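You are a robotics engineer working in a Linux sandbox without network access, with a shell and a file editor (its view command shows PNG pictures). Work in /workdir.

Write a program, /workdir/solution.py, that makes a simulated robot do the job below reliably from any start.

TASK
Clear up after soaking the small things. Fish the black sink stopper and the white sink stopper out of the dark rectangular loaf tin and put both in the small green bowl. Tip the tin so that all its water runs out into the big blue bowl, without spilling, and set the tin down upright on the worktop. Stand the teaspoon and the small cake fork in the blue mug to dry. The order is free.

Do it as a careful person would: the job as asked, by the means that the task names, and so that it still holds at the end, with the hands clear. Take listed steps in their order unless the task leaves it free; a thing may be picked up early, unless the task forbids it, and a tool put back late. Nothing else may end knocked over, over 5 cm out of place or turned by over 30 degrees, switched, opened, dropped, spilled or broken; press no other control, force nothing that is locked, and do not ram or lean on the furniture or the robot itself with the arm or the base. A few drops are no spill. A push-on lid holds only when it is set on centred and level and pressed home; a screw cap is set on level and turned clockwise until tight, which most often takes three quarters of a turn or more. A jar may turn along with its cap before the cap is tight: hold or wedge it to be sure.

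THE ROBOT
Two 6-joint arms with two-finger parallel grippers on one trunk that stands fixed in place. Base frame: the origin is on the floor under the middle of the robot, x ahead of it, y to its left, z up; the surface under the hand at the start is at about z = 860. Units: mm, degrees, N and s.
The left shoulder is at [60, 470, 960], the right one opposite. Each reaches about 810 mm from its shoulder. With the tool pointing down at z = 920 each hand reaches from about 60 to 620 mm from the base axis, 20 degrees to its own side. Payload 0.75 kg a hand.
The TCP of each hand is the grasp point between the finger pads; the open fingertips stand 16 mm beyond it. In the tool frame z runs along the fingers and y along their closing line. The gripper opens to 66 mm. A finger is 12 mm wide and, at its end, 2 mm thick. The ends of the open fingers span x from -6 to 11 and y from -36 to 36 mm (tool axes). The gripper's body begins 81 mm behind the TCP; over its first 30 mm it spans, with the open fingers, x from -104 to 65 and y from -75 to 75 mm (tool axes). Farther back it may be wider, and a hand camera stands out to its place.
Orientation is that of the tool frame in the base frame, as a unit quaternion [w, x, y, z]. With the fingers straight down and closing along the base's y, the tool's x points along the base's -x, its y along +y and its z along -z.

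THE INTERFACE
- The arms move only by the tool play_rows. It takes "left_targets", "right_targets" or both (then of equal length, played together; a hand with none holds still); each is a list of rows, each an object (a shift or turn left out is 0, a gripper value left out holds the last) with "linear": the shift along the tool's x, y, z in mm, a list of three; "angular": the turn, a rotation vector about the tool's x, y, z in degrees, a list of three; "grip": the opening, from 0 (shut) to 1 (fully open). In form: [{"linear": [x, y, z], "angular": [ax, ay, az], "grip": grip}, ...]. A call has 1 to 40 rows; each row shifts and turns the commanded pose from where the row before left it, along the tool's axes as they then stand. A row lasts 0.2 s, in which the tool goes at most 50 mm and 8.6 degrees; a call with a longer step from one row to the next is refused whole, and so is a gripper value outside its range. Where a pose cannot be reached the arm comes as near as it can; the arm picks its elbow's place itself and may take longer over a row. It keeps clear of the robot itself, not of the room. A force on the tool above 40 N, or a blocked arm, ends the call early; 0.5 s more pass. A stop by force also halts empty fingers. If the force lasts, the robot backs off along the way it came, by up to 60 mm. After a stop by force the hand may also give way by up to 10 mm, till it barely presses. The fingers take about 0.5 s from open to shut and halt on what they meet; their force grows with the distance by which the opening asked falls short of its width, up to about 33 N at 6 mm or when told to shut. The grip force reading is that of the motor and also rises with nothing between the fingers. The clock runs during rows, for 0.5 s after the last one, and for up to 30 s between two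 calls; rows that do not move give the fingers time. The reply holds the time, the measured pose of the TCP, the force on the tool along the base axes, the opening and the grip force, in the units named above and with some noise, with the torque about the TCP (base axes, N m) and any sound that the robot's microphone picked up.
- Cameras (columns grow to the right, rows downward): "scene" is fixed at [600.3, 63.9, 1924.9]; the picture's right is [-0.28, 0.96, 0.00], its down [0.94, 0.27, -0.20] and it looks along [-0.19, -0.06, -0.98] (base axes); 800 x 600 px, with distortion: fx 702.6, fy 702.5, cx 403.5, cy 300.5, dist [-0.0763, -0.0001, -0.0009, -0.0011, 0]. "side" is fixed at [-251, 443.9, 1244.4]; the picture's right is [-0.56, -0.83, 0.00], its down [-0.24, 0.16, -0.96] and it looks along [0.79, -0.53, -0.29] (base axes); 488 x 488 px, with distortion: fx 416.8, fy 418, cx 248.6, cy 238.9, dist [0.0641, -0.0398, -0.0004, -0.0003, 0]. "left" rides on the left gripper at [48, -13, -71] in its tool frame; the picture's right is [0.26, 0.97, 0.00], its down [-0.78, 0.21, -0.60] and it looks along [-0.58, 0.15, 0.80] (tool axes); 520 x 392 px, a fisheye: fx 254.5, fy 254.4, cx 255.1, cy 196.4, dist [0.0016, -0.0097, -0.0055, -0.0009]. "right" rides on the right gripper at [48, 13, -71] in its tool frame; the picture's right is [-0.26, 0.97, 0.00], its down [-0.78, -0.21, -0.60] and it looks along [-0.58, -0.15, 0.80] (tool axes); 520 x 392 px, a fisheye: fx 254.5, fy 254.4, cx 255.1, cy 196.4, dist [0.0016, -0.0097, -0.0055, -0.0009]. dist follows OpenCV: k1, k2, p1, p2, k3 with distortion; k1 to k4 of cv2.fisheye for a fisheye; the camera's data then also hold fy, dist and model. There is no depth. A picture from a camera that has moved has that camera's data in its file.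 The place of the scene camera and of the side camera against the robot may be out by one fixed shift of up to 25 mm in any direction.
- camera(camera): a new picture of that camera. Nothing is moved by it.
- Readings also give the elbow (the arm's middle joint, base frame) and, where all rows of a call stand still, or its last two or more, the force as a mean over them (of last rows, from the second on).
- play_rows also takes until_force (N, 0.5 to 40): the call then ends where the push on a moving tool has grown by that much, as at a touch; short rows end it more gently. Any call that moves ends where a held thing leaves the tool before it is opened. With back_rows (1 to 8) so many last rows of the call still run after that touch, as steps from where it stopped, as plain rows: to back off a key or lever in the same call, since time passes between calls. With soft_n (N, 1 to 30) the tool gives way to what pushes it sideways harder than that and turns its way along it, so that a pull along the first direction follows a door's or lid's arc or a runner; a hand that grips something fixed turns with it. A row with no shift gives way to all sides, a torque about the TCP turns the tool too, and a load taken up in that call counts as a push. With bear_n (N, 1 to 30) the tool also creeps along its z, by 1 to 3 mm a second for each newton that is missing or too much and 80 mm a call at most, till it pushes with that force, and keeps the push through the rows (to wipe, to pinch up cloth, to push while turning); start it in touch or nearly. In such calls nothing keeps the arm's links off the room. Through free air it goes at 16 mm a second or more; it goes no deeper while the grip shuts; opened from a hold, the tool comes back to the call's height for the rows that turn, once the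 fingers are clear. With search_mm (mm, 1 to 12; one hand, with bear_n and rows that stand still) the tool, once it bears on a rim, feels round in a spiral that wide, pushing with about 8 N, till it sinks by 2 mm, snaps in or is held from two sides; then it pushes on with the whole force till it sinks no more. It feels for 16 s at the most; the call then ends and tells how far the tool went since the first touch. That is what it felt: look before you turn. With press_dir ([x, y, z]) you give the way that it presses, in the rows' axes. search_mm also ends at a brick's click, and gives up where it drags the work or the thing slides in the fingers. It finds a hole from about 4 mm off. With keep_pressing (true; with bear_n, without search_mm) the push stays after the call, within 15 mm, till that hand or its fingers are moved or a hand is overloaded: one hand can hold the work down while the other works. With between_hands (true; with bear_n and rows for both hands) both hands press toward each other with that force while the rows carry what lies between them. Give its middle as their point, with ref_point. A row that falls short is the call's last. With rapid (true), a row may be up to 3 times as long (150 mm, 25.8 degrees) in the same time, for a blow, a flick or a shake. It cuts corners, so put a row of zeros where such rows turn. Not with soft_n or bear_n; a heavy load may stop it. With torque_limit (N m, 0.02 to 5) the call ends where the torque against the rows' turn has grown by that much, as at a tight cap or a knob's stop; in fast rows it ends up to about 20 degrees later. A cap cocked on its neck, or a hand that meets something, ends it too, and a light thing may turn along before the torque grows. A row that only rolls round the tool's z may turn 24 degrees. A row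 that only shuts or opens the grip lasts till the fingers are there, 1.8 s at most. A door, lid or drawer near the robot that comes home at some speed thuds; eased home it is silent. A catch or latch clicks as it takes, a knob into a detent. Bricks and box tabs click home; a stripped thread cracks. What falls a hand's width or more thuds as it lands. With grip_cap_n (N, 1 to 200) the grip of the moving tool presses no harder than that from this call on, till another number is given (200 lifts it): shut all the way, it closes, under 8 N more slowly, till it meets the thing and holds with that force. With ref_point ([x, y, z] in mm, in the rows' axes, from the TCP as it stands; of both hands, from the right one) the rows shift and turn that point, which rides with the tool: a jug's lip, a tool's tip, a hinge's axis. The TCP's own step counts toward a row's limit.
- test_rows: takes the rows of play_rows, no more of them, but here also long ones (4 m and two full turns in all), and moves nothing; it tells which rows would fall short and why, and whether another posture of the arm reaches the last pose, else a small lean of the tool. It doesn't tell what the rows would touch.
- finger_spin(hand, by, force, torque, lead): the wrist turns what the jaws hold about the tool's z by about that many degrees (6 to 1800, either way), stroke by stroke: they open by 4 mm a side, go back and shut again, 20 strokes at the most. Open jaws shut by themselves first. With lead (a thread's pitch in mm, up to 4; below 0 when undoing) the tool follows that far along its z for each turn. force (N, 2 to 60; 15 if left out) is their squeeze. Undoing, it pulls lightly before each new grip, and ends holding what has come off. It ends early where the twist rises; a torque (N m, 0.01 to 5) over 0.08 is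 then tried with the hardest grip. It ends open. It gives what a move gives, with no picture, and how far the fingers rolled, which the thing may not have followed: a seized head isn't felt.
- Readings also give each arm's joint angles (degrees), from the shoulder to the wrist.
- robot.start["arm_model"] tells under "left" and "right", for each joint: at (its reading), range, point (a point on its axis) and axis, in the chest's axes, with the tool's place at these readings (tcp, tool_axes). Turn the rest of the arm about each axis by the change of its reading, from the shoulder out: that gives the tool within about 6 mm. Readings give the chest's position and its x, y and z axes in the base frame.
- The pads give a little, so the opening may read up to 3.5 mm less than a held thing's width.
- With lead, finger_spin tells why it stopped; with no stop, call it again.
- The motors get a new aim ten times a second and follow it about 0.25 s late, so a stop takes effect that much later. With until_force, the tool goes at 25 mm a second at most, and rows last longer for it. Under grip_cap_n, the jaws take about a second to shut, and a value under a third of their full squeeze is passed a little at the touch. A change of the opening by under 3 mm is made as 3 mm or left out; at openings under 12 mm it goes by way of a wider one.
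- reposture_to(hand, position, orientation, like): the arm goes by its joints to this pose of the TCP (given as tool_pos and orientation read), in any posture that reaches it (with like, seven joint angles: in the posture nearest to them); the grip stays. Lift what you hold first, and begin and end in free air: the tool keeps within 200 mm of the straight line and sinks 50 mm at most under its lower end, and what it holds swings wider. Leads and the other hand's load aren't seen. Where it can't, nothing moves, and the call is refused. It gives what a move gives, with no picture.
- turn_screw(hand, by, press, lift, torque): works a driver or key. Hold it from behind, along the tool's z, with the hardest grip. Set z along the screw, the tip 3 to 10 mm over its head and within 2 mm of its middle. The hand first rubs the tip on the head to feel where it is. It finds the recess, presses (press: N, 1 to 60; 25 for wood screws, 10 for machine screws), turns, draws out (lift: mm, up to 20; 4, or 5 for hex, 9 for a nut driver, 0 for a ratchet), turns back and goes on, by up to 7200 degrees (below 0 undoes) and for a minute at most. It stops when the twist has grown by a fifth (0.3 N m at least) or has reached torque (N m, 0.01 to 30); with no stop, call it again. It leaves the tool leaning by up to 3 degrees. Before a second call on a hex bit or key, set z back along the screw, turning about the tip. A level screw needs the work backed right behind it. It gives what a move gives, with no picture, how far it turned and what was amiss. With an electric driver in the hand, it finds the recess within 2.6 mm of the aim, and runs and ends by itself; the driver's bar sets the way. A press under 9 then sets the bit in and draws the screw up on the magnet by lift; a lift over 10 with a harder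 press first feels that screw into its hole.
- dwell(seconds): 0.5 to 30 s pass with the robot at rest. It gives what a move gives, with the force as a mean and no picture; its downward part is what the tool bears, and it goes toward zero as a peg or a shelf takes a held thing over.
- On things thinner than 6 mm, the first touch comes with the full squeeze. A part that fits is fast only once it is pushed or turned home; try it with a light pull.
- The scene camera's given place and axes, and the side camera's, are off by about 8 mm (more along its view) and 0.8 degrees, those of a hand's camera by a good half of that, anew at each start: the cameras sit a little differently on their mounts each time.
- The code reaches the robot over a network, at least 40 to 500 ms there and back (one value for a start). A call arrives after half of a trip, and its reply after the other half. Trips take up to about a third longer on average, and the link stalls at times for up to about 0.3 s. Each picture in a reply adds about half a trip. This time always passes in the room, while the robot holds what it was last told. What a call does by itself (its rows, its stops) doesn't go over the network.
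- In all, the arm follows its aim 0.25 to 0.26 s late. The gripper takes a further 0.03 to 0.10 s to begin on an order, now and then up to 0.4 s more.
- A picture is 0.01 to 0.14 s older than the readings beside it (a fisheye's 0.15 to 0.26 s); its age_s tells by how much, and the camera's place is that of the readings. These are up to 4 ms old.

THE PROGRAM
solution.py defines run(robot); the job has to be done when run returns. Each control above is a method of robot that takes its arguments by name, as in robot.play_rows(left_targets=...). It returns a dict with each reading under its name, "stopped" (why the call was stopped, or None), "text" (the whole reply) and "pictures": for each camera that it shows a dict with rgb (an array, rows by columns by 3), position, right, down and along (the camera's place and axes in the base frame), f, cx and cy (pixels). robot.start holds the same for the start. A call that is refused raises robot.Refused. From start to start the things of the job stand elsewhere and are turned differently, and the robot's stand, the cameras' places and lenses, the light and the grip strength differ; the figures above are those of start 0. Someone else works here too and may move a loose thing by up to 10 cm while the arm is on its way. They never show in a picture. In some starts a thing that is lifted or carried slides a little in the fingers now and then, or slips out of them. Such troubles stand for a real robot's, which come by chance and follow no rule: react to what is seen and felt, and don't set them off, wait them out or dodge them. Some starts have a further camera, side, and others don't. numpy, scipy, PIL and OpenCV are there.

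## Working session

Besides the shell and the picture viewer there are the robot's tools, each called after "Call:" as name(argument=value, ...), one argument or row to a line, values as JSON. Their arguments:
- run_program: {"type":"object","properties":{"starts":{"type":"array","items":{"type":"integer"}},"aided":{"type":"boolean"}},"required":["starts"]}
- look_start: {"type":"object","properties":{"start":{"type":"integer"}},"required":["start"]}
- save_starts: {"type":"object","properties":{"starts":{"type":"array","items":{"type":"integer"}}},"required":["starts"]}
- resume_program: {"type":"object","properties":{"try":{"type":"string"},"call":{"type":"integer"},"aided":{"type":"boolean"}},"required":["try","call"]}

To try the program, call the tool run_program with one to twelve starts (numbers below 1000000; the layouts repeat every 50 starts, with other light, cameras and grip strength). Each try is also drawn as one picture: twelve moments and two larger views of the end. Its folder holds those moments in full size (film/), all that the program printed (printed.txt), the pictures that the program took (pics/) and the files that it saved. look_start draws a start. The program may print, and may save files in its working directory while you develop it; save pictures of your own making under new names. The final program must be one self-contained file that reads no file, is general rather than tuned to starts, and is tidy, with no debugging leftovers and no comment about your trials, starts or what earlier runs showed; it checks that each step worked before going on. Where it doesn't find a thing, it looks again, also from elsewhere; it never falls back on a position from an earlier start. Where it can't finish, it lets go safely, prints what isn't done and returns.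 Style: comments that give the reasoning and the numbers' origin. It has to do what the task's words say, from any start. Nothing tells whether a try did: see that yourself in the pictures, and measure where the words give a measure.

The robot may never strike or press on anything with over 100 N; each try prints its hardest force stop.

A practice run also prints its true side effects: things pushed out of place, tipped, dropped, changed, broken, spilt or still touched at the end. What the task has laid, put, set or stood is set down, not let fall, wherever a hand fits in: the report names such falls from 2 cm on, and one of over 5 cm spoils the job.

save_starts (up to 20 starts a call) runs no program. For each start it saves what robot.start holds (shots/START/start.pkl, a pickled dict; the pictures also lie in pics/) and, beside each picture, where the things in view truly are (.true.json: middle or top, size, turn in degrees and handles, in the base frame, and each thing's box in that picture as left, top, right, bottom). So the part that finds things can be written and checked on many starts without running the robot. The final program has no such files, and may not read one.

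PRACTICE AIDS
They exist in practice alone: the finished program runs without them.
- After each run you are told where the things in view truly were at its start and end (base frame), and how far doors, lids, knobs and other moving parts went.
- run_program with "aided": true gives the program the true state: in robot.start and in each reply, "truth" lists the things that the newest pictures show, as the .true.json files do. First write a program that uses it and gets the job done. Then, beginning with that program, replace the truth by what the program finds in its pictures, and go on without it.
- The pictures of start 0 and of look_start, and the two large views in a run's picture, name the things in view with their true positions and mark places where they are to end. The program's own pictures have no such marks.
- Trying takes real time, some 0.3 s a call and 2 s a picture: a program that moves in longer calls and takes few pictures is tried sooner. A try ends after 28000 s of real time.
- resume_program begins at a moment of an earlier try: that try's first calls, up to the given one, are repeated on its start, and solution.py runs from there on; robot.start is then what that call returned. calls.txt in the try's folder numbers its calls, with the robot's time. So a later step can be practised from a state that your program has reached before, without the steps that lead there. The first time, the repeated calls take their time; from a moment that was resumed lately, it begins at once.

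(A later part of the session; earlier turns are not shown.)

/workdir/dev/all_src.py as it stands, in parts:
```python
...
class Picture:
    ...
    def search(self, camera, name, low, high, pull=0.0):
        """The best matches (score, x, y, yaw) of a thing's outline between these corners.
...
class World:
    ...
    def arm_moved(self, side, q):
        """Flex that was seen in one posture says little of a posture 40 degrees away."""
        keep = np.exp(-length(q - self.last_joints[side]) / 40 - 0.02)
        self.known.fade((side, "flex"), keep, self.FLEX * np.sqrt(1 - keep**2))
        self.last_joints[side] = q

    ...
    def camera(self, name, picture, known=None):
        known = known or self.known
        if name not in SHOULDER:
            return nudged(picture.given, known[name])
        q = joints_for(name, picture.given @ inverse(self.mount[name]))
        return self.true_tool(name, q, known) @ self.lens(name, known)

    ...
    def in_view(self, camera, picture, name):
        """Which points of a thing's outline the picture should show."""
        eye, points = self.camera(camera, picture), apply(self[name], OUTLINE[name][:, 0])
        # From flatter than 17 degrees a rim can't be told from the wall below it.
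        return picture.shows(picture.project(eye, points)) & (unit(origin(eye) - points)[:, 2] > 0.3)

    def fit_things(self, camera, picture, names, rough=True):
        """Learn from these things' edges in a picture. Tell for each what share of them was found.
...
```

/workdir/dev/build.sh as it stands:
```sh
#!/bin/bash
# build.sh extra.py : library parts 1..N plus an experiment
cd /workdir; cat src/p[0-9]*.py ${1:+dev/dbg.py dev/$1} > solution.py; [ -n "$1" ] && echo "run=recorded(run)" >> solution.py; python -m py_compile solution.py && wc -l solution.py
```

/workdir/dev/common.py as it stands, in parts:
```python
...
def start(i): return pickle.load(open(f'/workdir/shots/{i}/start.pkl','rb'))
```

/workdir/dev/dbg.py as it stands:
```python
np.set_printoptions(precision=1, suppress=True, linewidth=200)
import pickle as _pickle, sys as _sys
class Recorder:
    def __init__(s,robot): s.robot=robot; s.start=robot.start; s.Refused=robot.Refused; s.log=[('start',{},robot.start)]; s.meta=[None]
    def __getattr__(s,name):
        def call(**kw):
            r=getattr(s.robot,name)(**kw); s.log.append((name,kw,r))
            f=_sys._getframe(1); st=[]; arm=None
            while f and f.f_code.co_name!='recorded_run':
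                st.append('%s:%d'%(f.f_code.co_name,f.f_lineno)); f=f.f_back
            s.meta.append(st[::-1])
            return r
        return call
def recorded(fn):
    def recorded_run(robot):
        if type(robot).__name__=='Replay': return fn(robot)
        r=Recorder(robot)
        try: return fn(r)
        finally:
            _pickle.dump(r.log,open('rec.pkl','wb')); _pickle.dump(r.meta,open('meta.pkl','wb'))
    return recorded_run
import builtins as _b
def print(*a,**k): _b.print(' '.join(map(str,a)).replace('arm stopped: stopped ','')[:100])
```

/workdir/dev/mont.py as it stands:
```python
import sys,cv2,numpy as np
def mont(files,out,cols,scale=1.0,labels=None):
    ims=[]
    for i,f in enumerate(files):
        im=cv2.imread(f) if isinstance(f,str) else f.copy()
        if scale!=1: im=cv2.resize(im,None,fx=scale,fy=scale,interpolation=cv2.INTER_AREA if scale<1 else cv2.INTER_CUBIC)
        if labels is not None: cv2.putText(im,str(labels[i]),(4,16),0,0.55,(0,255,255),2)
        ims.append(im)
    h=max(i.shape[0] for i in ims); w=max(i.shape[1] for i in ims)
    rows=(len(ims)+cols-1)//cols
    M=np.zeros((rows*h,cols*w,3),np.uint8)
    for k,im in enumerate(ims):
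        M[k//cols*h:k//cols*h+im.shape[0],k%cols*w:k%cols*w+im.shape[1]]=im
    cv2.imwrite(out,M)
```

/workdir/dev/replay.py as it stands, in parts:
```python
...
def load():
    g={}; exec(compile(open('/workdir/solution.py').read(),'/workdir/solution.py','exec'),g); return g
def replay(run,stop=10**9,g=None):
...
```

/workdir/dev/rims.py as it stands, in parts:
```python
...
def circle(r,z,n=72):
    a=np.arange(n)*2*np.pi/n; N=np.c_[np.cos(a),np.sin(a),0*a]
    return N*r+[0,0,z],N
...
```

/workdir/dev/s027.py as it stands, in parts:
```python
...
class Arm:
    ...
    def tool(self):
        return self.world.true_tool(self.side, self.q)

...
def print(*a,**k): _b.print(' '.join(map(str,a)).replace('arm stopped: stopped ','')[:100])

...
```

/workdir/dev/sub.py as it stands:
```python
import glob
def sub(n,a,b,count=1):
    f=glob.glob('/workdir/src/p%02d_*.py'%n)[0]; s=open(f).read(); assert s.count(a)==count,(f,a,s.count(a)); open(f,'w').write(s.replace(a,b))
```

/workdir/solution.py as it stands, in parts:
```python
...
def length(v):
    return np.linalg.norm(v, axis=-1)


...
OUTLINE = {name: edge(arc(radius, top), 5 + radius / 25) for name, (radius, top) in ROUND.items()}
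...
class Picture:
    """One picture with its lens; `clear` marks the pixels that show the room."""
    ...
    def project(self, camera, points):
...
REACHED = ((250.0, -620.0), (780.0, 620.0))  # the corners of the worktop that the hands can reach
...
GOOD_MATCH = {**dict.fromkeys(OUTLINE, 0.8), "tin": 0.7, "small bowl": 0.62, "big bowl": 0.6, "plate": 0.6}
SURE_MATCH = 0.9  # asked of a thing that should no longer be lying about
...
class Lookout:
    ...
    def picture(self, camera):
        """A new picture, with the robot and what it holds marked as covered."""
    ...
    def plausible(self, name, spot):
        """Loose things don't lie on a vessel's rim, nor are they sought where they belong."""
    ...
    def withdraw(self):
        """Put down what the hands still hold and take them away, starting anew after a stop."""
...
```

```bash
cd /workdir/dev; cat replay.py; cat > td.py <<'EOF'
"""believed height at each step of touch_down"""
import sys,glob,os,numpy as np
import replay as R
for run in sys.argv[1:]:
    g=R.load(); g['print']=lambda *a,**k:None; A=g['Arm']; og=A.glide; ot=A.touch_down; st={}
    def glide(s,*a,**k):
        og(s,*a,**k)
        if 'p' in st: st['l'].append('%.1f'%(s.tool[2,3]-st['p'][2,3]))
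    def td(s,pose):
        st['p']=pose; st['l']=['%.1f'%(s.tool[2,3]-pose[2,3])]; ot(s,pose); print(run,s.robot.i,st['l'],'end %.1f'%(s.tool[2,3]-pose[2,3]),'q2 %d'%s.q[2],flush=True); del st['p']
    A.glide=glide; A.touch_down=td
    R.replay(run,9999,g)
EOF
cp s025.py ../solution.py; ls ../runs | grep ^025 | xargs -P2 -n5 python td.py; cp s027.py ../solution.py
```

```text
import sys,glob,pickle
class End(Exception): pass
class Replay:
    replay=True
    class Refused(Exception): pass
    def __init__(s,run,stop=10**9):
        s.log=pickle.load(open(f'/workdir/runs/{run}/rec.pkl','rb')); s.start=s.log[0][2]; s.i=0; s.stop=stop
    def __getattr__(s,name):
        def call(**kw):
            s.i+=1
            if s.i>=len(s.log) or s.i>s.stop: raise End('end')
            while name!='camera' and s.log[s.i][0]=='camera': print('skip',s.i); s.i+=1
            n,k,r=s.log[s.i]
            if name=='camera' and k.get('camera')!=kw['camera']:
                print('reuse at',s.i); j=s.i
                while s.log[j][0]=='camera' and s.log[j][1]['camera']!=kw['camera']: j+=1
                if s.log[j][0]=='camera': s.i=j; return s.log[j][2]
                s.i-=1; return [x[2] for x in s.log[:s.i+1] if x[0]=='camera' and x[1]['camera']==kw['camera']][-1]
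            if n!=name or k.get('camera')!=kw.get('camera'): raise End(f'diverged at {s.i}: {n} vs {name}')
            return r
        return call
def load():
    g={}; exec(compile(open('/workdir/solution.py').read(),'/workdir/solution.py','exec'),g); return g
def replay(run,stop=10**9,g=None):
    g=g or load()
    try: g['run'](Replay(run,stop))
    except Exception as e:
        print('ended:',type(e).__name__,e); tb=e.__traceback__; fr={}
        while tb: fr[tb.tb_frame.f_code.co_name]=tb.tb_frame.f_locals; tb=tb.tb_next
        return g,fr
    return g,None
025_start25 134 ['22.8', '2.2'] end 2.1 q2 100
025_start25 163 ['13.3', '0.5'] end 0.6 q2 94
025_start12 150 ['11.5', '5.0'] end 2.8 q2 58
025_start12 165 ['11.5', '-0.7'] end -0.8 q2 55
025_start12 182 ['14.2', '-1.8', '-1.9'] end -1.8 q2 71
025_start12 211 ['12.3', '-0.8'] end -0.7 q2 81
025_start26 144 ['11.5', '-2.1', '-2.2'] end -2.2 q2 100
025_start26 174 ['12.5', '0.7'] end 0.8 q2 95
025_start21 136 ['13.7', '-2.4', '-2.4'] end -2.3 q2 97
025_start21 165 ['12.8', '0.4'] end 0.4 q2 89
025_start27 140 ['11.6', '1.1'] end 1.2 q2 76
025_start27 173 ['12.8', '0.4'] end 0.5 q2 82
025_start22 140 ['16.5', '1.3'] end 1.4 q2 49
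025_start22 155 ['18.5', '3.7'] end 3.8 q2 53
025_start22 184 ['11.9', '0.8'] end 2.5 q2 67
025_start39 136 ['14.3', '3.5'] end 3.5 q2 73
025_start39 165 ['12.2', '1.3'] end 1.4 q2 82
025_start23 134 ['13.2', '0.8'] end 0.8 q2 133
025_start23 163 ['11.4', '0.9'] end 0.9 q2 108
025_start5 148 ['14.5', '-1.9', '-2.0'] end -1.9 q2 66
025_start5 177 ['11.7', '-0.7'] end -0.7 q2 75
025_start24 146 ['13.2', '1.5'] end 1.6 q2 83
025_start24 175 ['11.8', '0.5'] end 0.7 q2 81
```

```bash
cd /workdir/dev; cat > t20.py <<'EOF'
import sys,json,copy,numpy as np,cv2
import replay as R
from PIL import Image
np.set_printoptions(precision=2,suppress=True,linewidth=200)
g=R.load(); L=g['Lookout']; om=L.match_near; S=[]
def mn(s,camera,p,name):
    r=om(s,camera,p,name)
    if name=='tin': S.append((s.robot.i,camera,copy.deepcopy(s.world),p,r))
    return r
L.match_near=mn
R.replay('027_start37',95,g)
for i,cam,W,p,r in S:
    spot=W.known['tin'][:2]
    print(i,cam,W.known['tin'],r,W.in_view(cam,p,'tin').mean()); print(p.search(W.camera(cam,p),'tin',spot-40,spot+40,pull=0.001)[:3])
import pickle
i,cam,W,p,r=[s for s in S if s[1]=='left'][2]
print(json.load(open('../runs/026_start37/pics/099_left.json')))
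for n in ('097','099','108','110'):
    d=json.load(open(f'../runs/026_start37/pics/{n}_left.json')); d['rgb']=np.array(Image.open(f'../runs/026_start37/pics/{n}_left.png').convert('RGB'))
    q=g['Picture'](d); q.clear=p.clear; w=copy.deepcopy(W); w.arm_moved('left',g['joints_for']('left',q.given@g['inverse'](w.mount['left'])))
    print(n,w.fit_things('left',q,w.lying-{'tin'})); spot=w.known['tin'][:2]
    print(q.search(w.camera('left',q),'tin',spot-40,spot+40,pull=0.001)[:3], w.in_view('left',q,'tin').mean())
EOF
python t20.py
```

```text
ended: End end
77 left [579.6 273.5  -0.2] [579.6 273.5   0. ] 1.0
[[  1.  579.6 273.5   0. ]
 [  0.6 613.6 273.5   0. ]
 [  0.5 577.6 251.5   0. ]]
79 left [578.5 273.5  -0.2] [580.5 273.5   0. ] 0.5714285714285714
[[  0.8 580.5 273.5   0. ]]
81 left [579.  274.7  -0.1] None 0.3626373626373626
[[  0.7 581.  274.7   0. ]]
84 scene [579.  275.   -0.1] [579. 273.   0.] 0.8131868131868132
[[  1.  579.  273.    0. ]
 [  0.6 601.  273.    0. ]
 [  0.5 539.  275.    0. ]]
87 scene [579.5 273.7  -0.3] [579.5 273.7   0. ] 0.7912087912087912
[[  1.  579.5 273.7   0. ]
 [  0.6 601.5 273.7   0. ]
 [  0.5 539.5 275.7   0. ]]
90 scene [579.5 273.7  -0.2] [579.5 273.7   0. ] 0.7802197802197802
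[[  1.  579.5 273.7   0. ]
 [  0.6 601.5 271.7   0. ]
 [  0.5 541.5 275.7   0. ]]
{'position': [465.0, 341.2, 1002.4], 'right': [-0.1911, 0.936, -0.2956], 'down': [0.424, 0.3503, 0.8351], 'along': [0.8852, 0.0343, -0.4639], 'f': 254.5, 'cx': 255.1, 'cy': 196.4, 'fy': 254.4, 'dist': [0.0016, -0.0097, -0.0055, -0.0009], 'model': 'fisheye', 'age_s': 0.167}
097 {}
[[  0.8 581.  274.7   0. ]] 0.5714285714285714
099 {}
[[  0.7 585.  274.7   0. ]] 0.42857142857142855
108 {}
[[  0.8 581.  274.7   0. ]
 [  0.7 611.  272.7   0. ]] 0.5714285714285714
110 {}
[[  0.7 585.  274.7   0. ]] 0.4065934065934066
```

```bash
cd /workdir/dev; cat > t21.py <<'EOF'
import sys,numpy as np
import replay as R
for run in sys.argv[1:]:
    g=R.load(); g['print']=lambda *a,**k:None; L=g['Lookout']; om=L.match_near
    def mn(s,camera,p,name):
        r=om(s,camera,p,name)
        if camera!='scene':
            W=s.world; spot=W.known[name][:2]; m=p.search(W.camera(camera,p),name,spot-40,spot+40)
            d=np.hypot(*(m[:,1:3]-spot).T) if len(m) else np.zeros(0)
            near=m[d<12,0].max(initial=0); far=[(round(float(a),2),int(b)) for a,b in zip(m[d>=12,0],d[d>=12])][:2]
            if near<0.78 or (far and far[0][0]>near-0.12): print(run,s.robot.i,name,'view %.2f near %.2f'%(W.in_view(camera,p,name).mean(),near),far,flush=True)
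        return r
    L.match_near=mn
    R.replay(run,9999,g)
EOF
cp s025.py ../solution.py; ls ../runs | grep ^025 | xargs -P2 -n5 python t21.py | sort -k3,3 -k1,1; cp s027.py ../solution.py
```

```text
025_start23 91 big bowl view 0.33 near 0.00 []
025_start12 203 fork view 1.00 near 0.78 [(0.69, 30)]
025_start12 209 fork view 1.00 near 0.81 [(0.74, 34)]
025_start21 163 fork view 1.00 near 0.81 [(0.71, 32)]
025_start22 178 fork view 0.50 near 0.00 [(0.78, 14)]
025_start23 155 fork view 1.00 near 0.86 [(0.75, 32)]
025_start23 157 fork view 0.97 near 0.85 [(0.74, 32)]
025_start23 159 fork view 1.00 near 0.85 [(0.73, 32)]
025_start23 161 fork view 1.00 near 0.78 [(0.7, 32)]
025_start25 155 fork view 1.00 near 0.87 [(0.77, 32)]
025_start25 161 fork view 0.87 near 0.80 [(0.69, 34)]
025_start26 166 fork view 1.00 near 0.88 [(0.76, 32)]
025_start26 170 fork view 1.00 near 0.82 [(0.72, 32)]
025_start26 172 fork view 1.00 near 0.81 [(0.72, 32), (0.56, 40)]
025_start39 163 fork view 1.00 near 0.81 [(0.71, 34), (0.54, 40)]
025_start5 175 fork view 1.00 near 0.82 [(0.74, 32)]
025_start12 215 mug view 0.32 near 0.52 []
025_start26 179 mug view 0.38 near 0.60 []
025_start39 170 mug view 0.35 near 0.56 []
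025_start12 36 small bowl view 0.41 near 0.00 []
025_start12 38 small bowl view 0.38 near 0.00 []
025_start12 63 small bowl view 0.36 near 0.00 []
025_start12 65 small bowl view 0.38 near 0.00 []
025_start21 36 small bowl view 0.62 near 0.51 []
025_start21 38 small bowl view 0.48 near 0.00 []
025_start21 40 small bowl view 0.31 near 0.00 []
025_start21 62 small bowl view 0.52 near 0.00 []
025_start21 64 small bowl view 0.53 near 0.00 []
025_start21 66 small bowl view 0.31 near 0.00 []
025_start22 36 small bowl view 0.47 near 0.72 []
025_start22 38 small bowl view 0.38 near 0.58 []
025_start22 63 small bowl view 0.36 near 0.56 []
025_start22 65 small bowl view 0.34 near 0.00 []
025_start23 36 small bowl view 0.55 near 0.54 []
025_start23 38 small bowl view 0.45 near 0.75 []
025_start23 40 small bowl view 0.41 near 0.63 []
025_start23 42 small bowl view 0.33 near 0.00 []
025_start23 61 small bowl view 0.43 near 0.67 []
025_start23 65 small bowl view 0.41 near 0.71 []
025_start24 36 small bowl view 0.53 near 0.53 []
025_start24 38 small bowl view 0.47 near 0.00 []
025_start24 63 small bowl view 0.43 near 0.00 []
025_start24 65 small bowl view 0.47 near 0.58 []
025_start24 67 small bowl view 0.31 near 0.00 []
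025_start25 36 small bowl view 0.64 near 0.00 [(0.52, 12)]
025_start25 38 small bowl view 0.47 near 0.54 []
025_start25 40 small bowl view 0.33 near 0.00 []
025_start25 62 small bowl view 0.64 near 0.55 []
025_start25 64 small bowl view 0.52 near 0.57 []
025_start25 66 small bowl view 0.31 near 0.00 []
025_start26 39 small bowl view 0.47 near 0.53 []
025_start26 41 small bowl view 0.43 near 0.53 []
025_start26 71 small bowl view 0.48 near 0.64 []
025_start27 36 small bowl view 0.55 near 0.65 []
025_start27 38 small bowl view 0.40 near 0.00 []
025_start27 63 small bowl view 0.40 near 0.00 []
025_start27 65 small bowl view 0.40 near 0.00 []
025_start39 36 small bowl view 0.53 near 0.63 []
025_start39 38 small bowl view 0.43 near 0.00 []
025_start39 63 small bowl view 0.45 near 0.00 []
025_start39 65 small bowl view 0.45 near 0.00 []
025_start39 67 small bowl view 0.31 near 0.00 []
025_start5 38 small bowl view 0.43 near 0.63 []
025_start5 40 small bowl view 0.33 near 0.00 []
025_start5 74 small bowl view 0.53 near 0.78 []
025_start12 131 spoon view 0.52 near 0.00 [(0.76, 16), (0.72, 39)]
025_start12 133 spoon view 0.49 near 0.00 [(0.64, 24), (0.54, 16)]
025_start12 135 spoon view 0.48 near 0.00 [(0.83, 39)]
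025_start12 145 spoon view 0.34 near 0.00 [(0.54, 39), (0.52, 43)]
025_start12 147 spoon view 0.39 near 0.50 [(0.56, 28), (0.52, 42)]
025_start22 132 spoon view 0.55 near 0.62 [(0.52, 44)]
025_start22 134 spoon view 0.56 near 0.73 []
025_start22 136 spoon view 0.57 near 0.61 [(0.53, 36)]
025_start22 138 spoon view 0.58 near 0.55 [(0.57, 26)]
025_start22 149 spoon view 0.55 near 0.57 [(0.55, 28), (0.52, 48)]
025_start22 151 spoon view 0.57 near 0.65 [(0.64, 38), (0.53, 45)]
025_start22 153 spoon view 0.58 near 0.75 []
025_start24 132 spoon view 0.62 near 0.00 [(0.55, 32), (0.53, 42)]
025_start24 140 spoon view 0.52 near 0.73 [(0.64, 48), (0.62, 46)]
025_start25 132 spoon view 0.62 near 0.85 [(0.8, 28), (0.55, 44)]
025_start27 136 spoon view 0.57 near 0.63 [(0.57, 24), (0.52, 24)]
025_start27 138 spoon view 0.57 near 0.68 [(0.55, 38), (0.52, 38)]
025_start39 134 spoon view 0.61 near 0.86 [(0.75, 30), (0.59, 27)]
025_start12 80 tin view 0.45 near 0.66 [(0.64, 30)]
025_start12 82 tin view 0.42 near 0.60 [(0.58, 38)]
025_start12 84 tin view 0.34 near 0.00 []
025_start21 78 tin view 0.55 near 0.81 [(0.77, 32)]
025_start21 80 tin view 0.52 near 0.71 []
025_start21 82 tin view 0.34 near 0.65 []
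025_start22 80 tin view 0.47 near 0.71 []
025_start22 82 tin view 0.42 near 0.59 [(0.56, 36)]
025_start23 79 tin view 0.54 near 0.64 [(0.65, 30), (0.53, 20)]
025_start23 81 tin view 0.44 near 0.66 [(0.56, 36)]
025_start24 79 tin view 0.49 near 0.74 [(0.72, 38), (0.71, 22)]
025_start24 81 tin view 0.43 near 0.64 [(0.57, 36)]
025_start24 83 tin view 0.37 near 0.56 [(0.51, 38)]
025_start25 78 tin view 0.48 near 0.73 [(0.69, 26)]
025_start25 80 tin view 0.44 near 0.68 [(0.65, 20)]
025_start25 82 tin view 0.40 near 0.58 [(0.55, 30)]
025_start25 84 tin view 0.33 near 0.00 []
025_start26 86 tin view 0.46 near 0.72 [(0.66, 36)]
025_start26 88 tin view 0.43 near 0.63 [(0.58, 36)]
025_start26 90 tin view 0.35 near 0.54 []
025_start27 80 tin view 0.48 near 0.72 [(0.68, 34)]
025_start27 82 tin view 0.42 near 0.61 [(0.59, 32)]
025_start27 84 tin view 0.36 near 0.53 []
025_start39 79 tin view 0.51 near 0.75 [(0.74, 38)]
025_start39 81 tin view 0.44 near 0.66 [(0.6, 36)]
025_start39 83 tin view 0.38 near 0.58 []
025_start5 89 tin view 0.55 near 0.80 [(0.74, 22)]
025_start5 91 tin view 0.48 near 0.66 [(0.63, 36)]
025_start21 58 white stopper view 0.70 near 0.59 [(0.5, 27)]
025_start23 57 white stopper view 0.70 near 0.63 [(0.53, 26), (0.5, 27)]
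025_start24 59 white stopper view 0.67 near 0.77 []
025_start25 58 white stopper view 0.67 near 0.74 []
025_start26 65 white stopper view 0.67 near 0.60 [(0.56, 35)]
025_start39 59 white stopper view 0.67 near 0.74 []
025_start5 54 white stopper view 1.00 near 0.00 []
025_start5 66 white stopper view 0.87 near 0.72 [(0.5, 29)]
025_start5 68 white stopper view 0.73 near 0.57 []
```

```bash
cd /workdir/dev; python - <<'EOF'
from sub import sub
sub(6,"pull=0.001","pull=0.002")
EOF
cat > e8.py <<'EOF'
# blank the spoon and a stopper out of the scene pictures, to try the search with the hands
class _Blind:
    def __init__(s,robot):
        s.robot=robot; s.start=robot.start; s.Refused=robot.Refused; s.spots=[]
        T=robot.start['truth']; st=sorted([t for t in T if t['name']=='sink stopper'],key=lambda t:t['centre'][0])
        s.spots=[(st[1]['centre'],34)]+[(t['centre'],85) for t in T if t['name']=='teaspoon']
    def __getattr__(s,name):
        def call(**kw):
            r=getattr(s.robot,name)(**kw)
            if name=='camera' and kw['camera']=='scene':
                d=r['pictures']['scene']; p=Picture(d); rgb=d['rgb'].copy()
                for c,rad in s.spots:
                    px=p.project(p.given,np.array([c],float))[0]; m=np.zeros(rgb.shape[:2],np.uint8); cv2.circle(m,(int(px[0]),int(px[1])),int(rad*0.66),1,-1)
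                    bright=(m>0); rgb[bright]=np.median(rgb[bright],0)
                d['rgb']=rgb
            return r
        return call
_run=run
def run(robot): return _run(_Blind(robot))
EOF
./build.sh e8.py; cp ../solution.py s028.py
```

```text
1456 solution.py
```

Call:
run_program(
  starts=[51,52,54],
  aided=true,
)

```text
start 51: the program ran to its end; ended at 415 s after 198 calls; force stops 0; side effects: none; picture: runs/028_start51/film.png
truly, at the start (base frame, mm): sink stopper middle [480.0, 330.0, 877.0], turned -90.0 degrees; cereal bowl middle [360.0, 137.0, 894.0], turned 113.0 degrees; sink stopper middle [580.0, 330.0, 877.0], turned -90.0 degrees; loaf tin middle [530.0, 330.0, 895.0], turned 0.0 degrees; serving bowl middle [595.0, 120.0, 910.0], turned -90.0 degrees; dark worktop top [660.0, 100.0, 860.0], turned -90.0 degrees; teaspoon middle [385.0, -170.0, 867.0], turned 161.0 degrees; blue mug top [550.0, -60.0, 867.0], turned 0.0 degrees; cake fork middle [490.0, -289.0, 863.0], turned 0.0 degrees; tumbler middle [430.0, -650.0, 906.0], turned -90.0 degrees; kitchen scale tare button middle [524.0, -685.0, 879.0], slid to -0.0 (shut 0.0, open 2.0)
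truly, at the end (base frame, mm): sink stopper middle [374.0, 149.0, 885.0], turned -138.0 degrees; cereal bowl middle [360.0, 137.0, 894.0], turned 113.0 degrees; sink stopper middle [340.0, 124.0, 888.0], turned -177.0 degrees; loaf tin middle [531.0, 340.0, 895.0], turned 0.0 degrees; serving bowl middle [595.0, 120.0, 910.0], turned -90.0 degrees; dark worktop top [660.0, 100.0, 860.0], turned -90.0 degrees; teaspoon middle [385.0, -170.0, 867.0], turned 161.0 degrees; blue mug top [550.0, -60.0, 867.0], turned 0.0 degrees; cake fork middle [570.0, -51.0, 931.0], turned -74.0 degrees; tumbler middle [430.0, -650.0, 906.0], turned -90.0 degrees; kitchen scale tare button middle [524.0, -685.0, 879.0], slid to -0.0 (shut 0.0, open 2.0)
truly, parts that move: kitchen scale tare button slides from 0 (shut) to 2 (open) mm: -0 at the start, -0 to -0 on the way, -0 at the end; toaster browning dial turns from 0 (shut) to 250 (open) degrees: 100 at the start, 100 to 100 on the way, 100 at the end; right base cupboard door turns from 0 (shut) to 108 (open) degrees: 0 at the start, 0 to 0 on the way, 0 at the end; toaster cancel button slides from 0 (shut) to 2 (open) mm: -0 at the start, -0 to -0 on the way, -0 at the end; toaster lever slides from 0 (shut) to 76 (open) mm: -0 at the start, -0 to -0 on the way, -0 at the end; kettle lid turns from 0 (shut) to 82 (open) degrees: -0 at the start, -0 to -0 on the way, -0 at the end; kettle switch turns from 0 (shut) to 14 (open) degrees: 0 at the start, 0 to 0 on the way, 0 at the end
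spoon: there is no way to take the spoon
spoon: there is no way to take the spoon
spoon: there is no way to take the spoon
spoon: there is no way to take the spoon
spoon: there is no way to take the spoon
spoon: there is no way to take the spoon
spoon: there is no way to take the spoon
spoon: there is no way to take the spoon
Not done: spoon

start 52: the program ran to its end; ended at 366 s after 184 calls; force stops 0; side effects: none; picture: runs/028_start52/film.png
truly, at the start (base frame, mm): sink stopper middle [480.0, 280.0, 877.0], turned -90.0 degrees; cereal bowl middle [360.0, 89.0, 894.0], turned -94.0 degrees; sink stopper middle [580.0, 280.0, 877.0], turned -90.0 degrees; loaf tin middle [530.0, 280.0, 895.0], turned 0.0 degrees; serving bowl middle [595.0, 70.0, 910.0], turned -90.0 degrees; dark worktop top [660.0, 50.0, 860.0], turned -90.0 degrees; teaspoon middle [390.0, -276.0, 867.0], turned 128.0 degrees; blue mug top [550.0, -110.0, 867.0], turned 0.0 degrees; cake fork middle [490.0, -339.0, 863.0], turned 0.0 degrees; tumbler middle [430.0, -700.0, 906.0], turned -90.0 degrees; kitchen scale tare button middle [524.0, -735.0, 879.0], slid to -0.0 (shut 0.0, open 2.0)
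truly, at the end (base frame, mm): sink stopper middle [374.0, 100.0, 884.0], turned -99.0 degrees; cereal bowl middle [360.0, 89.0, 894.0], turned -94.0 degrees; sink stopper middle [342.0, 75.0, 889.0], turned -172.0 degrees; loaf tin middle [536.0, 295.0, 895.0], turned 1.0 degrees; serving bowl middle [595.0, 70.0, 910.0], turned -90.0 degrees; dark worktop top [660.0, 50.0, 860.0], turned -90.0 degrees; teaspoon middle [390.0, -276.0, 867.0], turned 128.0 degrees; blue mug top [550.0, -110.0, 867.0], turned 0.0 degrees; cake fork middle [573.0, -107.0, 932.0], turned -77.0 degrees; tumbler middle [430.0, -700.0, 906.0], turned -90.0 degrees; kitchen scale tare button middle [524.0, -735.0, 879.0], slid to -0.0 (shut 0.0, open 2.0)
truly, parts that move: kitchen scale tare button slides from 0 (shut) to 2 (open) mm: -0 at the start, -0 to -0 on the way, -0 at the end; toaster browning dial turns from 0 (shut) to 250 (open) degrees: 100 at the start, 100 to 100 on the way, 100 at the end; right base cupboard door turns from 0 (shut) to 108 (open) degrees: 0 at the start, 0 to 0 on the way, 0 at the end; toaster cancel button slides from 0 (shut) to 2 (open) mm: -0 at the start, -0 to -0 on the way, -0 at the end; toaster lever slides from 0 (shut) to 76 (open) mm: -0 at the start, -0 to -0 on the way, -0 at the end; kettle lid turns from 0 (shut) to 82 (open) degrees: -0 at the start, -0 to -0 on the way, -0 at the end; kettle switch turns from 0 (shut) to 14 (open) degrees: 0 at the start, 0 to 0 on the way, 0 at the end; top drawer slides from 0 (shut) to 595 (open) mm: 0 at the start, 0 to 0 on the way, 0 at the end
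spoon: there is no way to take the spoon
spoon: there is no way to take the spoon
spoon: there is no way to take the spoon
spoon: there is no way to take the spoon
fork: it has slipped out of the right hand
spoon: there is no way to take the spoon
spoon: there is no way to take the spoon
spoon: there is no way to take the spoon
spoon: there is no way to take the spoon
Not done: spoon

start 54: the program ran to its end; ended at 396 s after 198 calls; force stops 0; side effects: none; picture: runs/028_start54/film.png
truly, at the start (base frame, mm): sink stopper middle [430.0, 180.0, 877.0], turned -90.0 degrees; cereal bowl middle [313.0, -1.0, 894.0], turned -100.0 degrees; sink stopper middle [530.0, 180.0, 877.0], turned -90.0 degrees; loaf tin middle [480.0, 180.0, 895.0], turned 0.0 degrees; serving bowl middle [545.0, -30.0, 910.0], turned -90.0 degrees; dark worktop top [610.0, -50.0, 860.0], turned -90.0 degrees; teaspoon middle [328.0, -270.0, 867.0], turned 118.0 degrees; cake fork middle [440.0, -439.0, 863.0], turned 0.0 degrees; toaster browning dial middle [612.0, 550.0, 898.0], turned to 100.0 degrees (shut 0.0, open 250.0); mug middle [518.0, -210.0, 907.0], turned 0.0 degrees; toaster cancel button middle [615.0, 610.0, 898.0], slid to -0.0 (shut 0.0, open 2.0); tumbler middle [380.0, -800.0, 906.0], turned -90.0 degrees; slice of bread middle [614.0, -361.0, 873.0]; side plate middle [615.0, -360.0, 870.0], turned -90.0 degrees
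truly, at the end (base frame, mm): sink stopper middle [329.0, 7.0, 884.0], turned -153.0 degrees; cereal bowl middle [313.0, -1.0, 894.0], turned -99.0 degrees; sink stopper middle [292.0, -11.0, 889.0], turned 162.0 degrees; loaf tin middle [482.0, 195.0, 895.0], turned 1.0 degrees; serving bowl middle [545.0, -30.0, 910.0], turned -90.0 degrees; dark worktop top [610.0, -50.0, 860.0], turned -90.0 degrees; teaspoon middle [328.0, -270.0, 867.0], turned 118.0 degrees; blue mug top [500.0, -210.0, 867.0], turned 0.0 degrees; cake fork middle [523.0, -220.0, 933.0], turned -114.0 degrees; tumbler middle [380.0, -800.0, 906.0], turned -90.0 degrees; toaster browning dial middle [612.0, 550.0, 898.0], turned to 100.0 degrees (shut 0.0, open 250.0); kitchen scale tare button middle [474.0, -835.0, 879.0], slid to -0.0 (shut 0.0, open 2.0); toaster cancel button middle [615.0, 610.0, 898.0], slid to -0.0 (shut 0.0, open 2.0)
truly, parts that move: toaster browning dial turns from 0 (shut) to 250 (open) degrees: 100 at the start, 100 to 100 on the way, 100 at the end; toaster cancel button slides from 0 (shut) to 2 (open) mm: -0 at the start, -0 to -0 on the way, -0 at the end; toaster lever slides from 0 (shut) to 76 (open) mm: -0 at the start, -0 to -0 on the way, -0 at the end; kitchen scale tare button slides from 0 (shut) to 2 (open) mm: -0 at the start, -0 to -0 on the way, -0 at the end; kettle switch turns from 0 (shut) to 14 (open) degrees: 0 at the start, 0 to 0 on the way, 0 at the end; right base cupboard door turns from 0 (shut) to 108 (open) degrees: 0 at the start, 0 to 0 on the way, 0 at the end; kettle lid turns from 0 (shut) to 82 (open) degrees: -0 at the start, -0 to -0 on the way, -0 at the end; second drawer slides from 0 (shut) to 595 (open) mm: 0 at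 the start, 0 to 0 on the way, 0 at the end
spoon: the spoon isn't where it was
spoon: the spoon isn't where it was
spoon: the spoon isn't where it was
spoon: the spoon isn't where it was
spoon: the spoon isn't where it was
spoon: the spoon isn't where it was
spoon: the spoon isn't where it was
spoon: the spoon isn't where it was
Not done: spoon
```

```bash
cd /workdir/dev; cat > t22.py <<'EOF'
import sys,numpy as np,cv2
import replay as R
from mont import mont
np.set_printoptions(precision=2,suppress=True,linewidth=200)
ims=[];lab=[]
for run in sys.argv[1:]:
    g=R.load(); g['print']=lambda *a,**k:None; g['run']=g['_run']; L=g['Lookout']; ot=L.tell_apart; last={}
    def ta(s,p,eye,names):
        r=ot(s,p,eye,names)
        if 'spoon' in names or 'white stopper' in names:
            out={n:(np.round(v).astype(int).tolist(),'%.2f'%[m[0] for m in p.search(eye,n,*g['REACHED']) if np.allclose(m[1:],v)][0]) for n,v in r.items() if n in('spoon','white stopper')}
            if out or p.fisheye: print(run,s.robot.i,'hand' if p.fisheye else 'scene',names,out,flush=True)
            if 'spoon' in r: last.update(p=p,eye=eye,v=r['spoon'])
        return r
    L.tell_apart=ta
    R.replay(run,130,g)
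    if last:
        p=last['p']; im=(255*(p.rgb[...,::-1]/255.)**.7).astype('uint8').copy()
        for x,y in p.project(last['eye'],g['apply'](g['placed'](last['v']),g['OUTLINE']['spoon'][:,0])): im[int(y),int(x)]=(0,255,0)
        ims.append(im); lab.append(run)
mont(ims,'z.png',2,1,lab)
EOF
python t22.py 028_start51 028_start52 028_start54
```

```text
028_start51 51 hand ['white stopper'] {'white stopper': ([576, 334, 0], '0.95')}
ended: End end
028_start52 7 scene ['black stopper', 'white stopper'] {'white stopper': ([604, 302, 0], '0.95')}
028_start52 22 scene ['black stopper', 'white stopper'] {'white stopper': ([570, 280, 0], '0.95')}
028_start52 22 scene ['spoon', 'fork'] {'spoon': ([772, -362, 88], '0.83')}
028_start52 51 scene ['black stopper', 'white stopper'] {'white stopper': ([572, 280, 0], '0.95')}
028_start52 51 scene ['spoon', 'fork'] {'spoon': ([774, -362, 88], '0.82')}
028_start52 52 scene ['black stopper', 'white stopper'] {'white stopper': ([572, 280, 0], '0.95')}
028_start52 52 scene ['spoon', 'fork'] {'spoon': ([774, -362, 88], '0.84')}
028_start52 80 scene ['spoon', 'fork'] {'spoon': ([774, -362, 88], '0.82')}
028_start52 81 scene ['spoon', 'fork'] {'spoon': ([774, -362, 88], '0.83')}
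ended: End end
028_start54 7 scene ['spoon', 'fork'] {'spoon': ([778, -404, 352], '0.80')}
028_start54 24 scene ['spoon', 'fork'] {'spoon': ([762, -414, 352], '0.82')}
028_start54 50 scene ['spoon', 'fork'] {'spoon': ([764, -416, 352], '0.82')}
028_start54 51 scene ['spoon', 'fork'] {'spoon': ([766, -416, 352], '0.82')}
028_start54 53 hand ['white stopper'] {'white stopper': ([524, 178, 0], '0.96')}
028_start54 80 scene ['spoon', 'fork'] {'spoon': ([764, -416, 352], '0.82')}
028_start54 81 scene ['spoon', 'fork'] {'spoon': ([764, -416, 352], '0.82')}
028_start54 130 scene ['spoon', 'fork'] {'spoon': ([764, -416, 352], '0.82')}
ended: End end
```

View /workdir/dev/z.png

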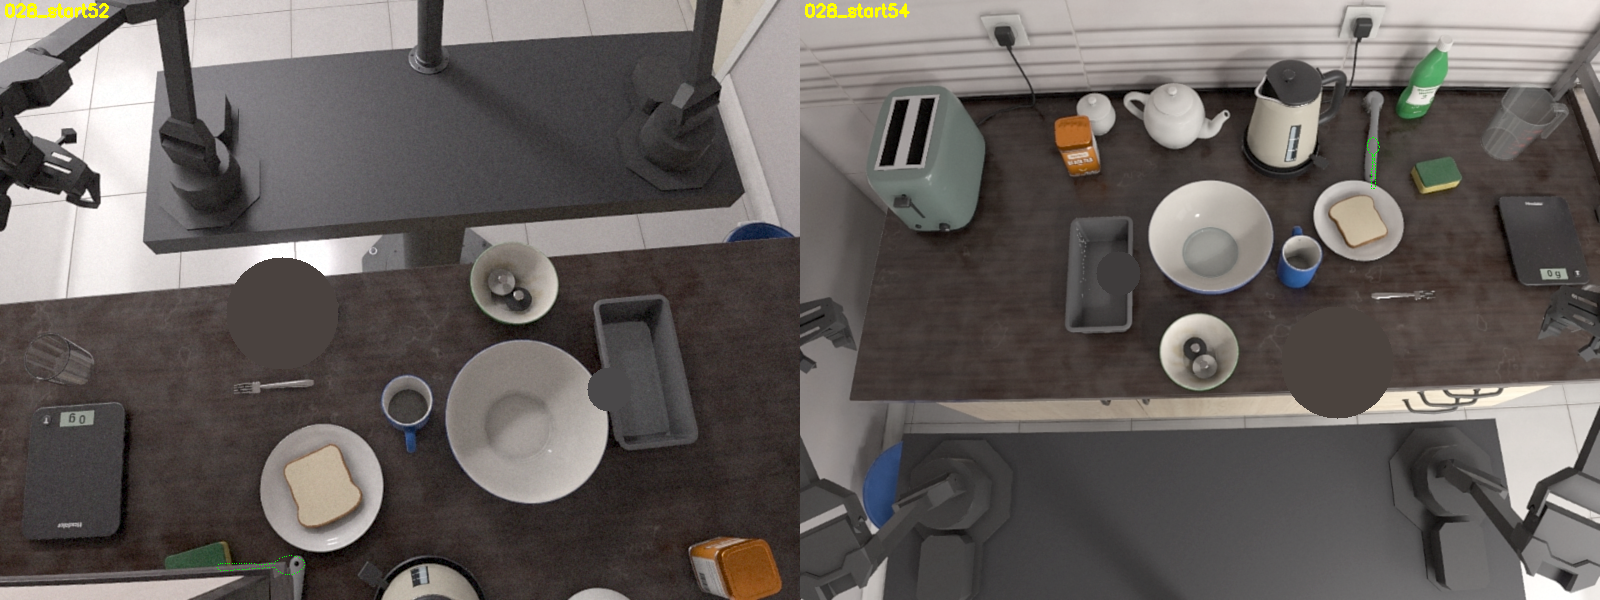

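```bash
cd /workdir/dev; python - <<'EOF'
from sub import sub
sub(6,"""# Elsewhere a small outline scores up to 0.8, a large one up to 0.6.
""","""# Elsewhere a small outline seldom scores over 0.8, or a large one over 0.6.
""")
sub(6,"""SURE_MATCH = 0.9  # asked of a thing that should no longer be lying about
""","""SURE_MATCH = 0.9  # asked of a thing that should no longer be lying about
DOUBT = 0.08  # taken off at a spot that has led to a setback, so that a false match drops out
""")
sub(6,"""        self.done = set()  # the things that have been brought where they belong
""","""        self.done = set()  # the things that have been brought where they belong
        self.doubted = {name: [] for name in OUTLINE}  # for each thing, the spots of its setbacks
""")
sub(6,"""            matches = [match for match in picture.search(eye, name, *REACHED)
                       if self.plausible(name, match[1:3])]
            # At a fixed score a thing may also be out of sight.
            unseen = SURE_MATCH if name in self.done - {"tin"} else GOOD_MATCH[name]
            options.append([(unseen, name, None), *((match[0], name, match[1:]) for match in matches)])
""","""            # At a fixed score a thing may also be out of sight.
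            options.append([(SURE_MATCH if name in self.done - {"tin"} else GOOD_MATCH[name], name, None)])
            for match in picture.search(eye, name, *REACHED):
                if self.plausible(name, match[1:3]):
                    doubted = any(length(match[1:3] - spot) < 25 for spot in self.doubted[name])
                    options[-1].append((match[0] - DOUBT * doubted, name, match[1:]))
""")
sub(10,"""            lookout.withdraw()
            if isinstance(setback, Lost)""","""            if name in lookout.world.lying:
                lookout.doubted[name].append(lookout.world.known[name][:2])
            lookout.withdraw()
            if isinstance(setback, Lost)""")
EOF
./build.sh e8.py; cp ../solution.py s029.py
```

```text
1461 solution.py
```

Call:
run_program(
  starts=[51,52,54,56],
  aided=true,
)

```text
start 51: the program ran to its end; ended at 401 s after 205 calls; force stops 0; side effects: none; picture: runs/029_start51/film.png
truly, at the start (base frame, mm): sink stopper middle [480.0, 330.0, 877.0], turned -90.0 degrees; cereal bowl middle [360.0, 137.0, 894.0], turned 113.0 degrees; sink stopper middle [580.0, 330.0, 877.0], turned -90.0 degrees; loaf tin middle [530.0, 330.0, 895.0], turned 0.0 degrees; serving bowl middle [595.0, 120.0, 910.0], turned -90.0 degrees; dark worktop top [660.0, 100.0, 860.0], turned -90.0 degrees; teaspoon middle [385.0, -170.0, 867.0], turned 161.0 degrees; blue mug top [550.0, -60.0, 867.0], turned 0.0 degrees; cake fork middle [490.0, -289.0, 863.0], turned 0.0 degrees; tumbler middle [430.0, -650.0, 906.0], turned -90.0 degrees; kitchen scale tare button middle [524.0, -685.0, 879.0], slid to -0.0 (shut 0.0, open 2.0)
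truly, at the end (base frame, mm): sink stopper middle [373.0, 150.0, 885.0], turned -138.0 degrees; cereal bowl middle [360.0, 137.0, 894.0], turned 113.0 degrees; sink stopper middle [345.0, 123.0, 889.0], turned -130.0 degrees; loaf tin middle [531.0, 342.0, 895.0], turned 0.0 degrees; serving bowl middle [595.0, 120.0, 910.0], turned -90.0 degrees; dark worktop top [660.0, 100.0, 860.0], turned -90.0 degrees; teaspoon middle [558.0, -41.0, 931.0], turned -105.0 degrees; blue mug top [550.0, -60.0, 867.0], turned 0.0 degrees; cake fork middle [559.0, -52.0, 928.0], turned -37.0 degrees; tumbler middle [430.0, -650.0, 906.0], turned -90.0 degrees; kitchen scale tare button middle [524.0, -685.0, 879.0], slid to -0.0 (shut 0.0, open 2.0)
truly, parts that move: kitchen scale tare button slides from 0 (shut) to 2 (open) mm: -0 at the start, -0 to -0 on the way, -0 at the end; toaster browning dial turns from 0 (shut) to 250 (open) degrees: 100 at the start, 100 to 100 on the way, 100 at the end; right base cupboard door turns from 0 (shut) to 108 (open) degrees: 0 at the start, 0 to 0 on the way, 0 at the end; toaster cancel button slides from 0 (shut) to 2 (open) mm: -0 at the start, -0 to -0 on the way, -0 at the end; toaster lever slides from 0 (shut) to 76 (open) mm: -0 at the start, -0 to -0 on the way, -0 at the end; kettle lid turns from 0 (shut) to 82 (open) degrees: -0 at the start, -0 to -0 on the way, -0 at the end; kettle switch turns from 0 (shut) to 14 (open) degrees: 0 at the start, 0 to 0 on the way, 0 at the end
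white stopper: the white stopper isn't where it was
spoon: there is no way to take the spoon
All done.

start 52: the program ran to its end; ended at 472 s after 246 calls; force stops 1, the hardest at 40 N; side effects: serving bowl was pushed out of place; blue mug was pushed out of place; picture: runs/029_start52/film.png
truly, at the start (base frame, mm): sink stopper middle [480.0, 280.0, 877.0], turned -90.0 degrees; cereal bowl middle [360.0, 89.0, 894.0], turned -94.0 degrees; sink stopper middle [580.0, 280.0, 877.0], turned -90.0 degrees; loaf tin middle [530.0, 280.0, 895.0], turned 0.0 degrees; serving bowl middle [595.0, 70.0, 910.0], turned -90.0 degrees; dark worktop top [660.0, 50.0, 860.0], turned -90.0 degrees; teaspoon middle [390.0, -276.0, 867.0], turned 128.0 degrees; blue mug top [550.0, -110.0, 867.0], turned 0.0 degrees; cake fork middle [490.0, -339.0, 863.0], turned 0.0 degrees; tumbler middle [430.0, -700.0, 906.0], turned -90.0 degrees; kitchen scale tare button middle [524.0, -735.0, 879.0], slid to -0.0 (shut 0.0, open 2.0)
truly, at the end (base frame, mm): sink stopper middle [376.0, 101.0, 885.0], turned -93.0 degrees; cereal bowl middle [361.0, 88.0, 894.0], turned -91.0 degrees; sink stopper middle [344.0, 74.0, 888.0], turned -74.0 degrees; loaf tin middle [540.0, 277.0, 895.0], turned 0.0 degrees; serving bowl middle [599.0, -8.0, 910.0], turned -82.0 degrees; dark worktop top [660.0, 50.0, 860.0], turned -90.0 degrees; teaspoon middle [569.0, -167.0, 929.0], turned 174.0 degrees; blue mug top [550.0, -164.0, 867.0], turned -16.0 degrees; cake fork middle [559.0, -167.0, 926.0], turned -98.0 degrees; tumbler middle [430.0, -700.0, 906.0], turned -90.0 degrees; kitchen scale tare button middle [524.0, -735.0, 879.0], slid to -0.0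 (shut 0.0, open 2.0)
truly, parts that move: kitchen scale tare button slides from 0 (shut) to 2 (open) mm: -0 at the start, -0 to -0 on the way, -0 at the end; toaster browning dial turns from 0 (shut) to 250 (open) degrees: 100 at the start, 100 to 100 on the way, 100 at the end; right base cupboard door turns from 0 (shut) to 108 (open) degrees: 0 at the start, 0 to 0 on the way, 0 at the end; toaster cancel button slides from 0 (shut) to 2 (open) mm: -0 at the start, -0 to -0 on the way, -0 at the end; toaster lever slides from 0 (shut) to 76 (open) mm: -0 at the start, -0 to -0 on the way, -0 at the end; kettle switch turns from 0 (shut) to 14 (open) degrees: 0 at the start, 0 to 0 on the way, 0 at the end; kettle lid turns from 0 (shut) to 82 (open) degrees: -0 at the start, -0 to -0 on the way, -0 at the end; top drawer slides from 0 (shut) to 595 (open) mm: 0 at the start, 0 to 0 on the way, 0 at the end
white stopper: the white stopper isn't where it was
tin: the big bowl isn't where it was
tin: the left arm stopped in row 9 (left hand): the force on the tool passed its limit at 40 N (the 
spoon: there is no way to take the spoon
All done.

start 54: the program ran to its end; ended at 362 s after 197 calls; force stops 0; side effects: none; picture: runs/029_start54/film.png
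truly, at the start (base frame, mm): sink stopper middle [430.0, 180.0, 877.0], turned -90.0 degrees; cereal bowl middle [313.0, -1.0, 894.0], turned -100.0 degrees; sink stopper middle [530.0, 180.0, 877.0], turned -90.0 degrees; loaf tin middle [480.0, 180.0, 895.0], turned 0.0 degrees; serving bowl middle [545.0, -30.0, 910.0], turned -90.0 degrees; dark worktop top [610.0, -50.0, 860.0], turned -90.0 degrees; teaspoon middle [328.0, -270.0, 867.0], turned 118.0 degrees; cake fork middle [440.0, -439.0, 863.0], turned 0.0 degrees; toaster browning dial middle [612.0, 550.0, 898.0], turned to 100.0 degrees (shut 0.0, open 250.0); mug middle [518.0, -210.0, 907.0], turned 0.0 degrees; toaster cancel button middle [615.0, 610.0, 898.0], slid to -0.0 (shut 0.0, open 2.0); tumbler middle [380.0, -800.0, 906.0], turned -90.0 degrees; slice of bread middle [614.0, -361.0, 873.0]; side plate middle [615.0, -360.0, 870.0], turned -90.0 degrees
truly, at the end (base frame, mm): sink stopper middle [332.0, 7.0, 886.0], turned -150.0 degrees; cereal bowl middle [313.0, -1.0, 894.0], turned -99.0 degrees; sink stopper middle [294.0, -8.0, 887.0], turned 164.0 degrees; loaf tin middle [485.0, 196.0, 895.0], turned 1.0 degrees; serving bowl middle [545.0, -30.0, 910.0], turned -90.0 degrees; dark worktop top [610.0, -50.0, 860.0], turned -90.0 degrees; teaspoon middle [520.0, -206.0, 930.0], turned 167.0 degrees; blue mug top [500.0, -210.0, 867.0], turned 0.0 degrees; cake fork middle [506.0, -200.0, 925.0], turned -48.0 degrees; tumbler middle [380.0, -800.0, 906.0], turned -90.0 degrees; kitchen scale tare button middle [474.0, -835.0, 879.0], slid to -0.0 (shut 0.0, open 2.0); toaster browning dial middle [612.0, 550.0, 898.0], turned to 100.0 degrees (shut 0.0, open 250.0);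 toaster cancel button middle [615.0, 610.0, 898.0], slid to -0.0 (shut 0.0, open 2.0)
truly, parts that move: toaster browning dial turns from 0 (shut) to 250 (open) degrees: 100 at the start, 100 to 100 on the way, 100 at the end; toaster cancel button slides from 0 (shut) to 2 (open) mm: -0 at the start, -0 to -0 on the way, -0 at the end; toaster lever slides from 0 (shut) to 76 (open) mm: -0 at the start, -0 to -0 on the way, -0 at the end; kitchen scale tare button slides from 0 (shut) to 2 (open) mm: -0 at the start, -0 to -0 on the way, -0 at the end; kettle switch turns from 0 (shut) to 14 (open) degrees: 0 at the start, 0 to 0 on the way, 0 at the end; right base cupboard door turns from 0 (shut) to 108 (open) degrees: 0 at the start, 0 to 0 on the way, 0 at the end; kettle lid turns from 0 (shut) to 82 (open) degrees: -0 at the start, -0 to -0 on the way, -0 at the end; second drawer slides from 0 (shut) to 595 (open) mm: 0 at the start, 0 to 0 on the way, 0 at the end
spoon: the spoon isn't where it was
All done.

start 56: the program ran to its end; ended at 467 s after 238 calls; force stops 0; side effects: none; picture: runs/029_start56/film.png
truly, at the start (base frame, mm): sink stopper middle [480.0, 380.0, 877.0], turned -90.0 degrees; cereal bowl middle [400.0, 170.0, 894.0], turned -90.0 degrees; sink stopper middle [580.0, 380.0, 877.0], turned -90.0 degrees; loaf tin middle [530.0, 380.0, 895.0], turned 0.0 degrees; serving bowl middle [595.0, 170.0, 910.0], turned -90.0 degrees; dark worktop top [660.0, 150.0, 860.0], turned -90.0 degrees; teaspoon middle [393.0, -160.0, 867.0], turned 158.0 degrees; blue mug top [410.0, -14.0, 867.0], turned 106.0 degrees; cake fork middle [490.0, -239.0, 863.0], turned 0.0 degrees; tumbler middle [430.0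, -600.0, 906.0], turned -90.0 degrees; kitchen scale tare button middle [524.0, -635.0, 879.0], slid to -0.0 (shut 0.0, open 2.0); mug middle [405.0, 3.0, 907.0], turned 106.0 degrees; kitchen scale middle [610.0, -580.0, 869.0], turned -90.0 degrees
truly, at the end (base frame, mm): sink stopper middle [414.0, 182.0, 884.0], turned -131.0 degrees; cereal bowl middle [400.0, 170.0, 894.0], turned -90.0 degrees; sink stopper middle [385.0, 153.0, 889.0], turned -163.0 degrees; loaf tin middle [534.0, 396.0, 895.0], turned 0.0 degrees; serving bowl middle [595.0, 170.0, 910.0], turned -90.0 degrees; dark worktop top [660.0, 150.0, 860.0], turned -90.0 degrees; teaspoon middle [424.0, -17.0, 927.0], turned -175.0 degrees; blue mug top [410.0, -14.0, 867.0], turned 106.0 degrees; cake fork middle [432.0, -8.0, 932.0], turned -74.0 degrees; tumbler middle [430.0, -600.0, 906.0], turned -90.0 degrees; kitchen scale tare button middle [524.0, -635.0, 879.0], slid to -0.0 (shut 0.0, open 2.0)
truly, parts that move: kitchen scale tare button slides from 0 (shut) to 2 (open) mm: -0 at the start, -0 to -0 on the way, -0 at the end; toaster browning dial turns from 0 (shut) to 250 (open) degrees: 100 at the start, 100 to 100 on the way, 100 at the end; right base cupboard door turns from 0 (shut) to 108 (open) degrees: 0 at the start, 0 to 0 on the way, 0 at the end; toaster lever slides from 0 (shut) to 76 (open) mm: -0 at the start, -0 to -0 on the way, -0 at the end; toaster cancel button slides from 0 (shut) to 2 (open) mm: -0 at the start, -0 to -0 on the way, -0 at the end; kettle lid turns from 0 (shut) to 82 (open) degrees: -0 at the start, -0 to -0 on the way, -0 at the end; kettle switch turns from 0 (shut) to 14 (open) degrees: 0 at the start, 0 to 0 on the way, 0 at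 the end
spoon: there is no way to take the spoon
spoon: there is no way to take the spoon
spoon: there is no way to take the spoon
spoon: there is no way to take the spoon
All done.
```

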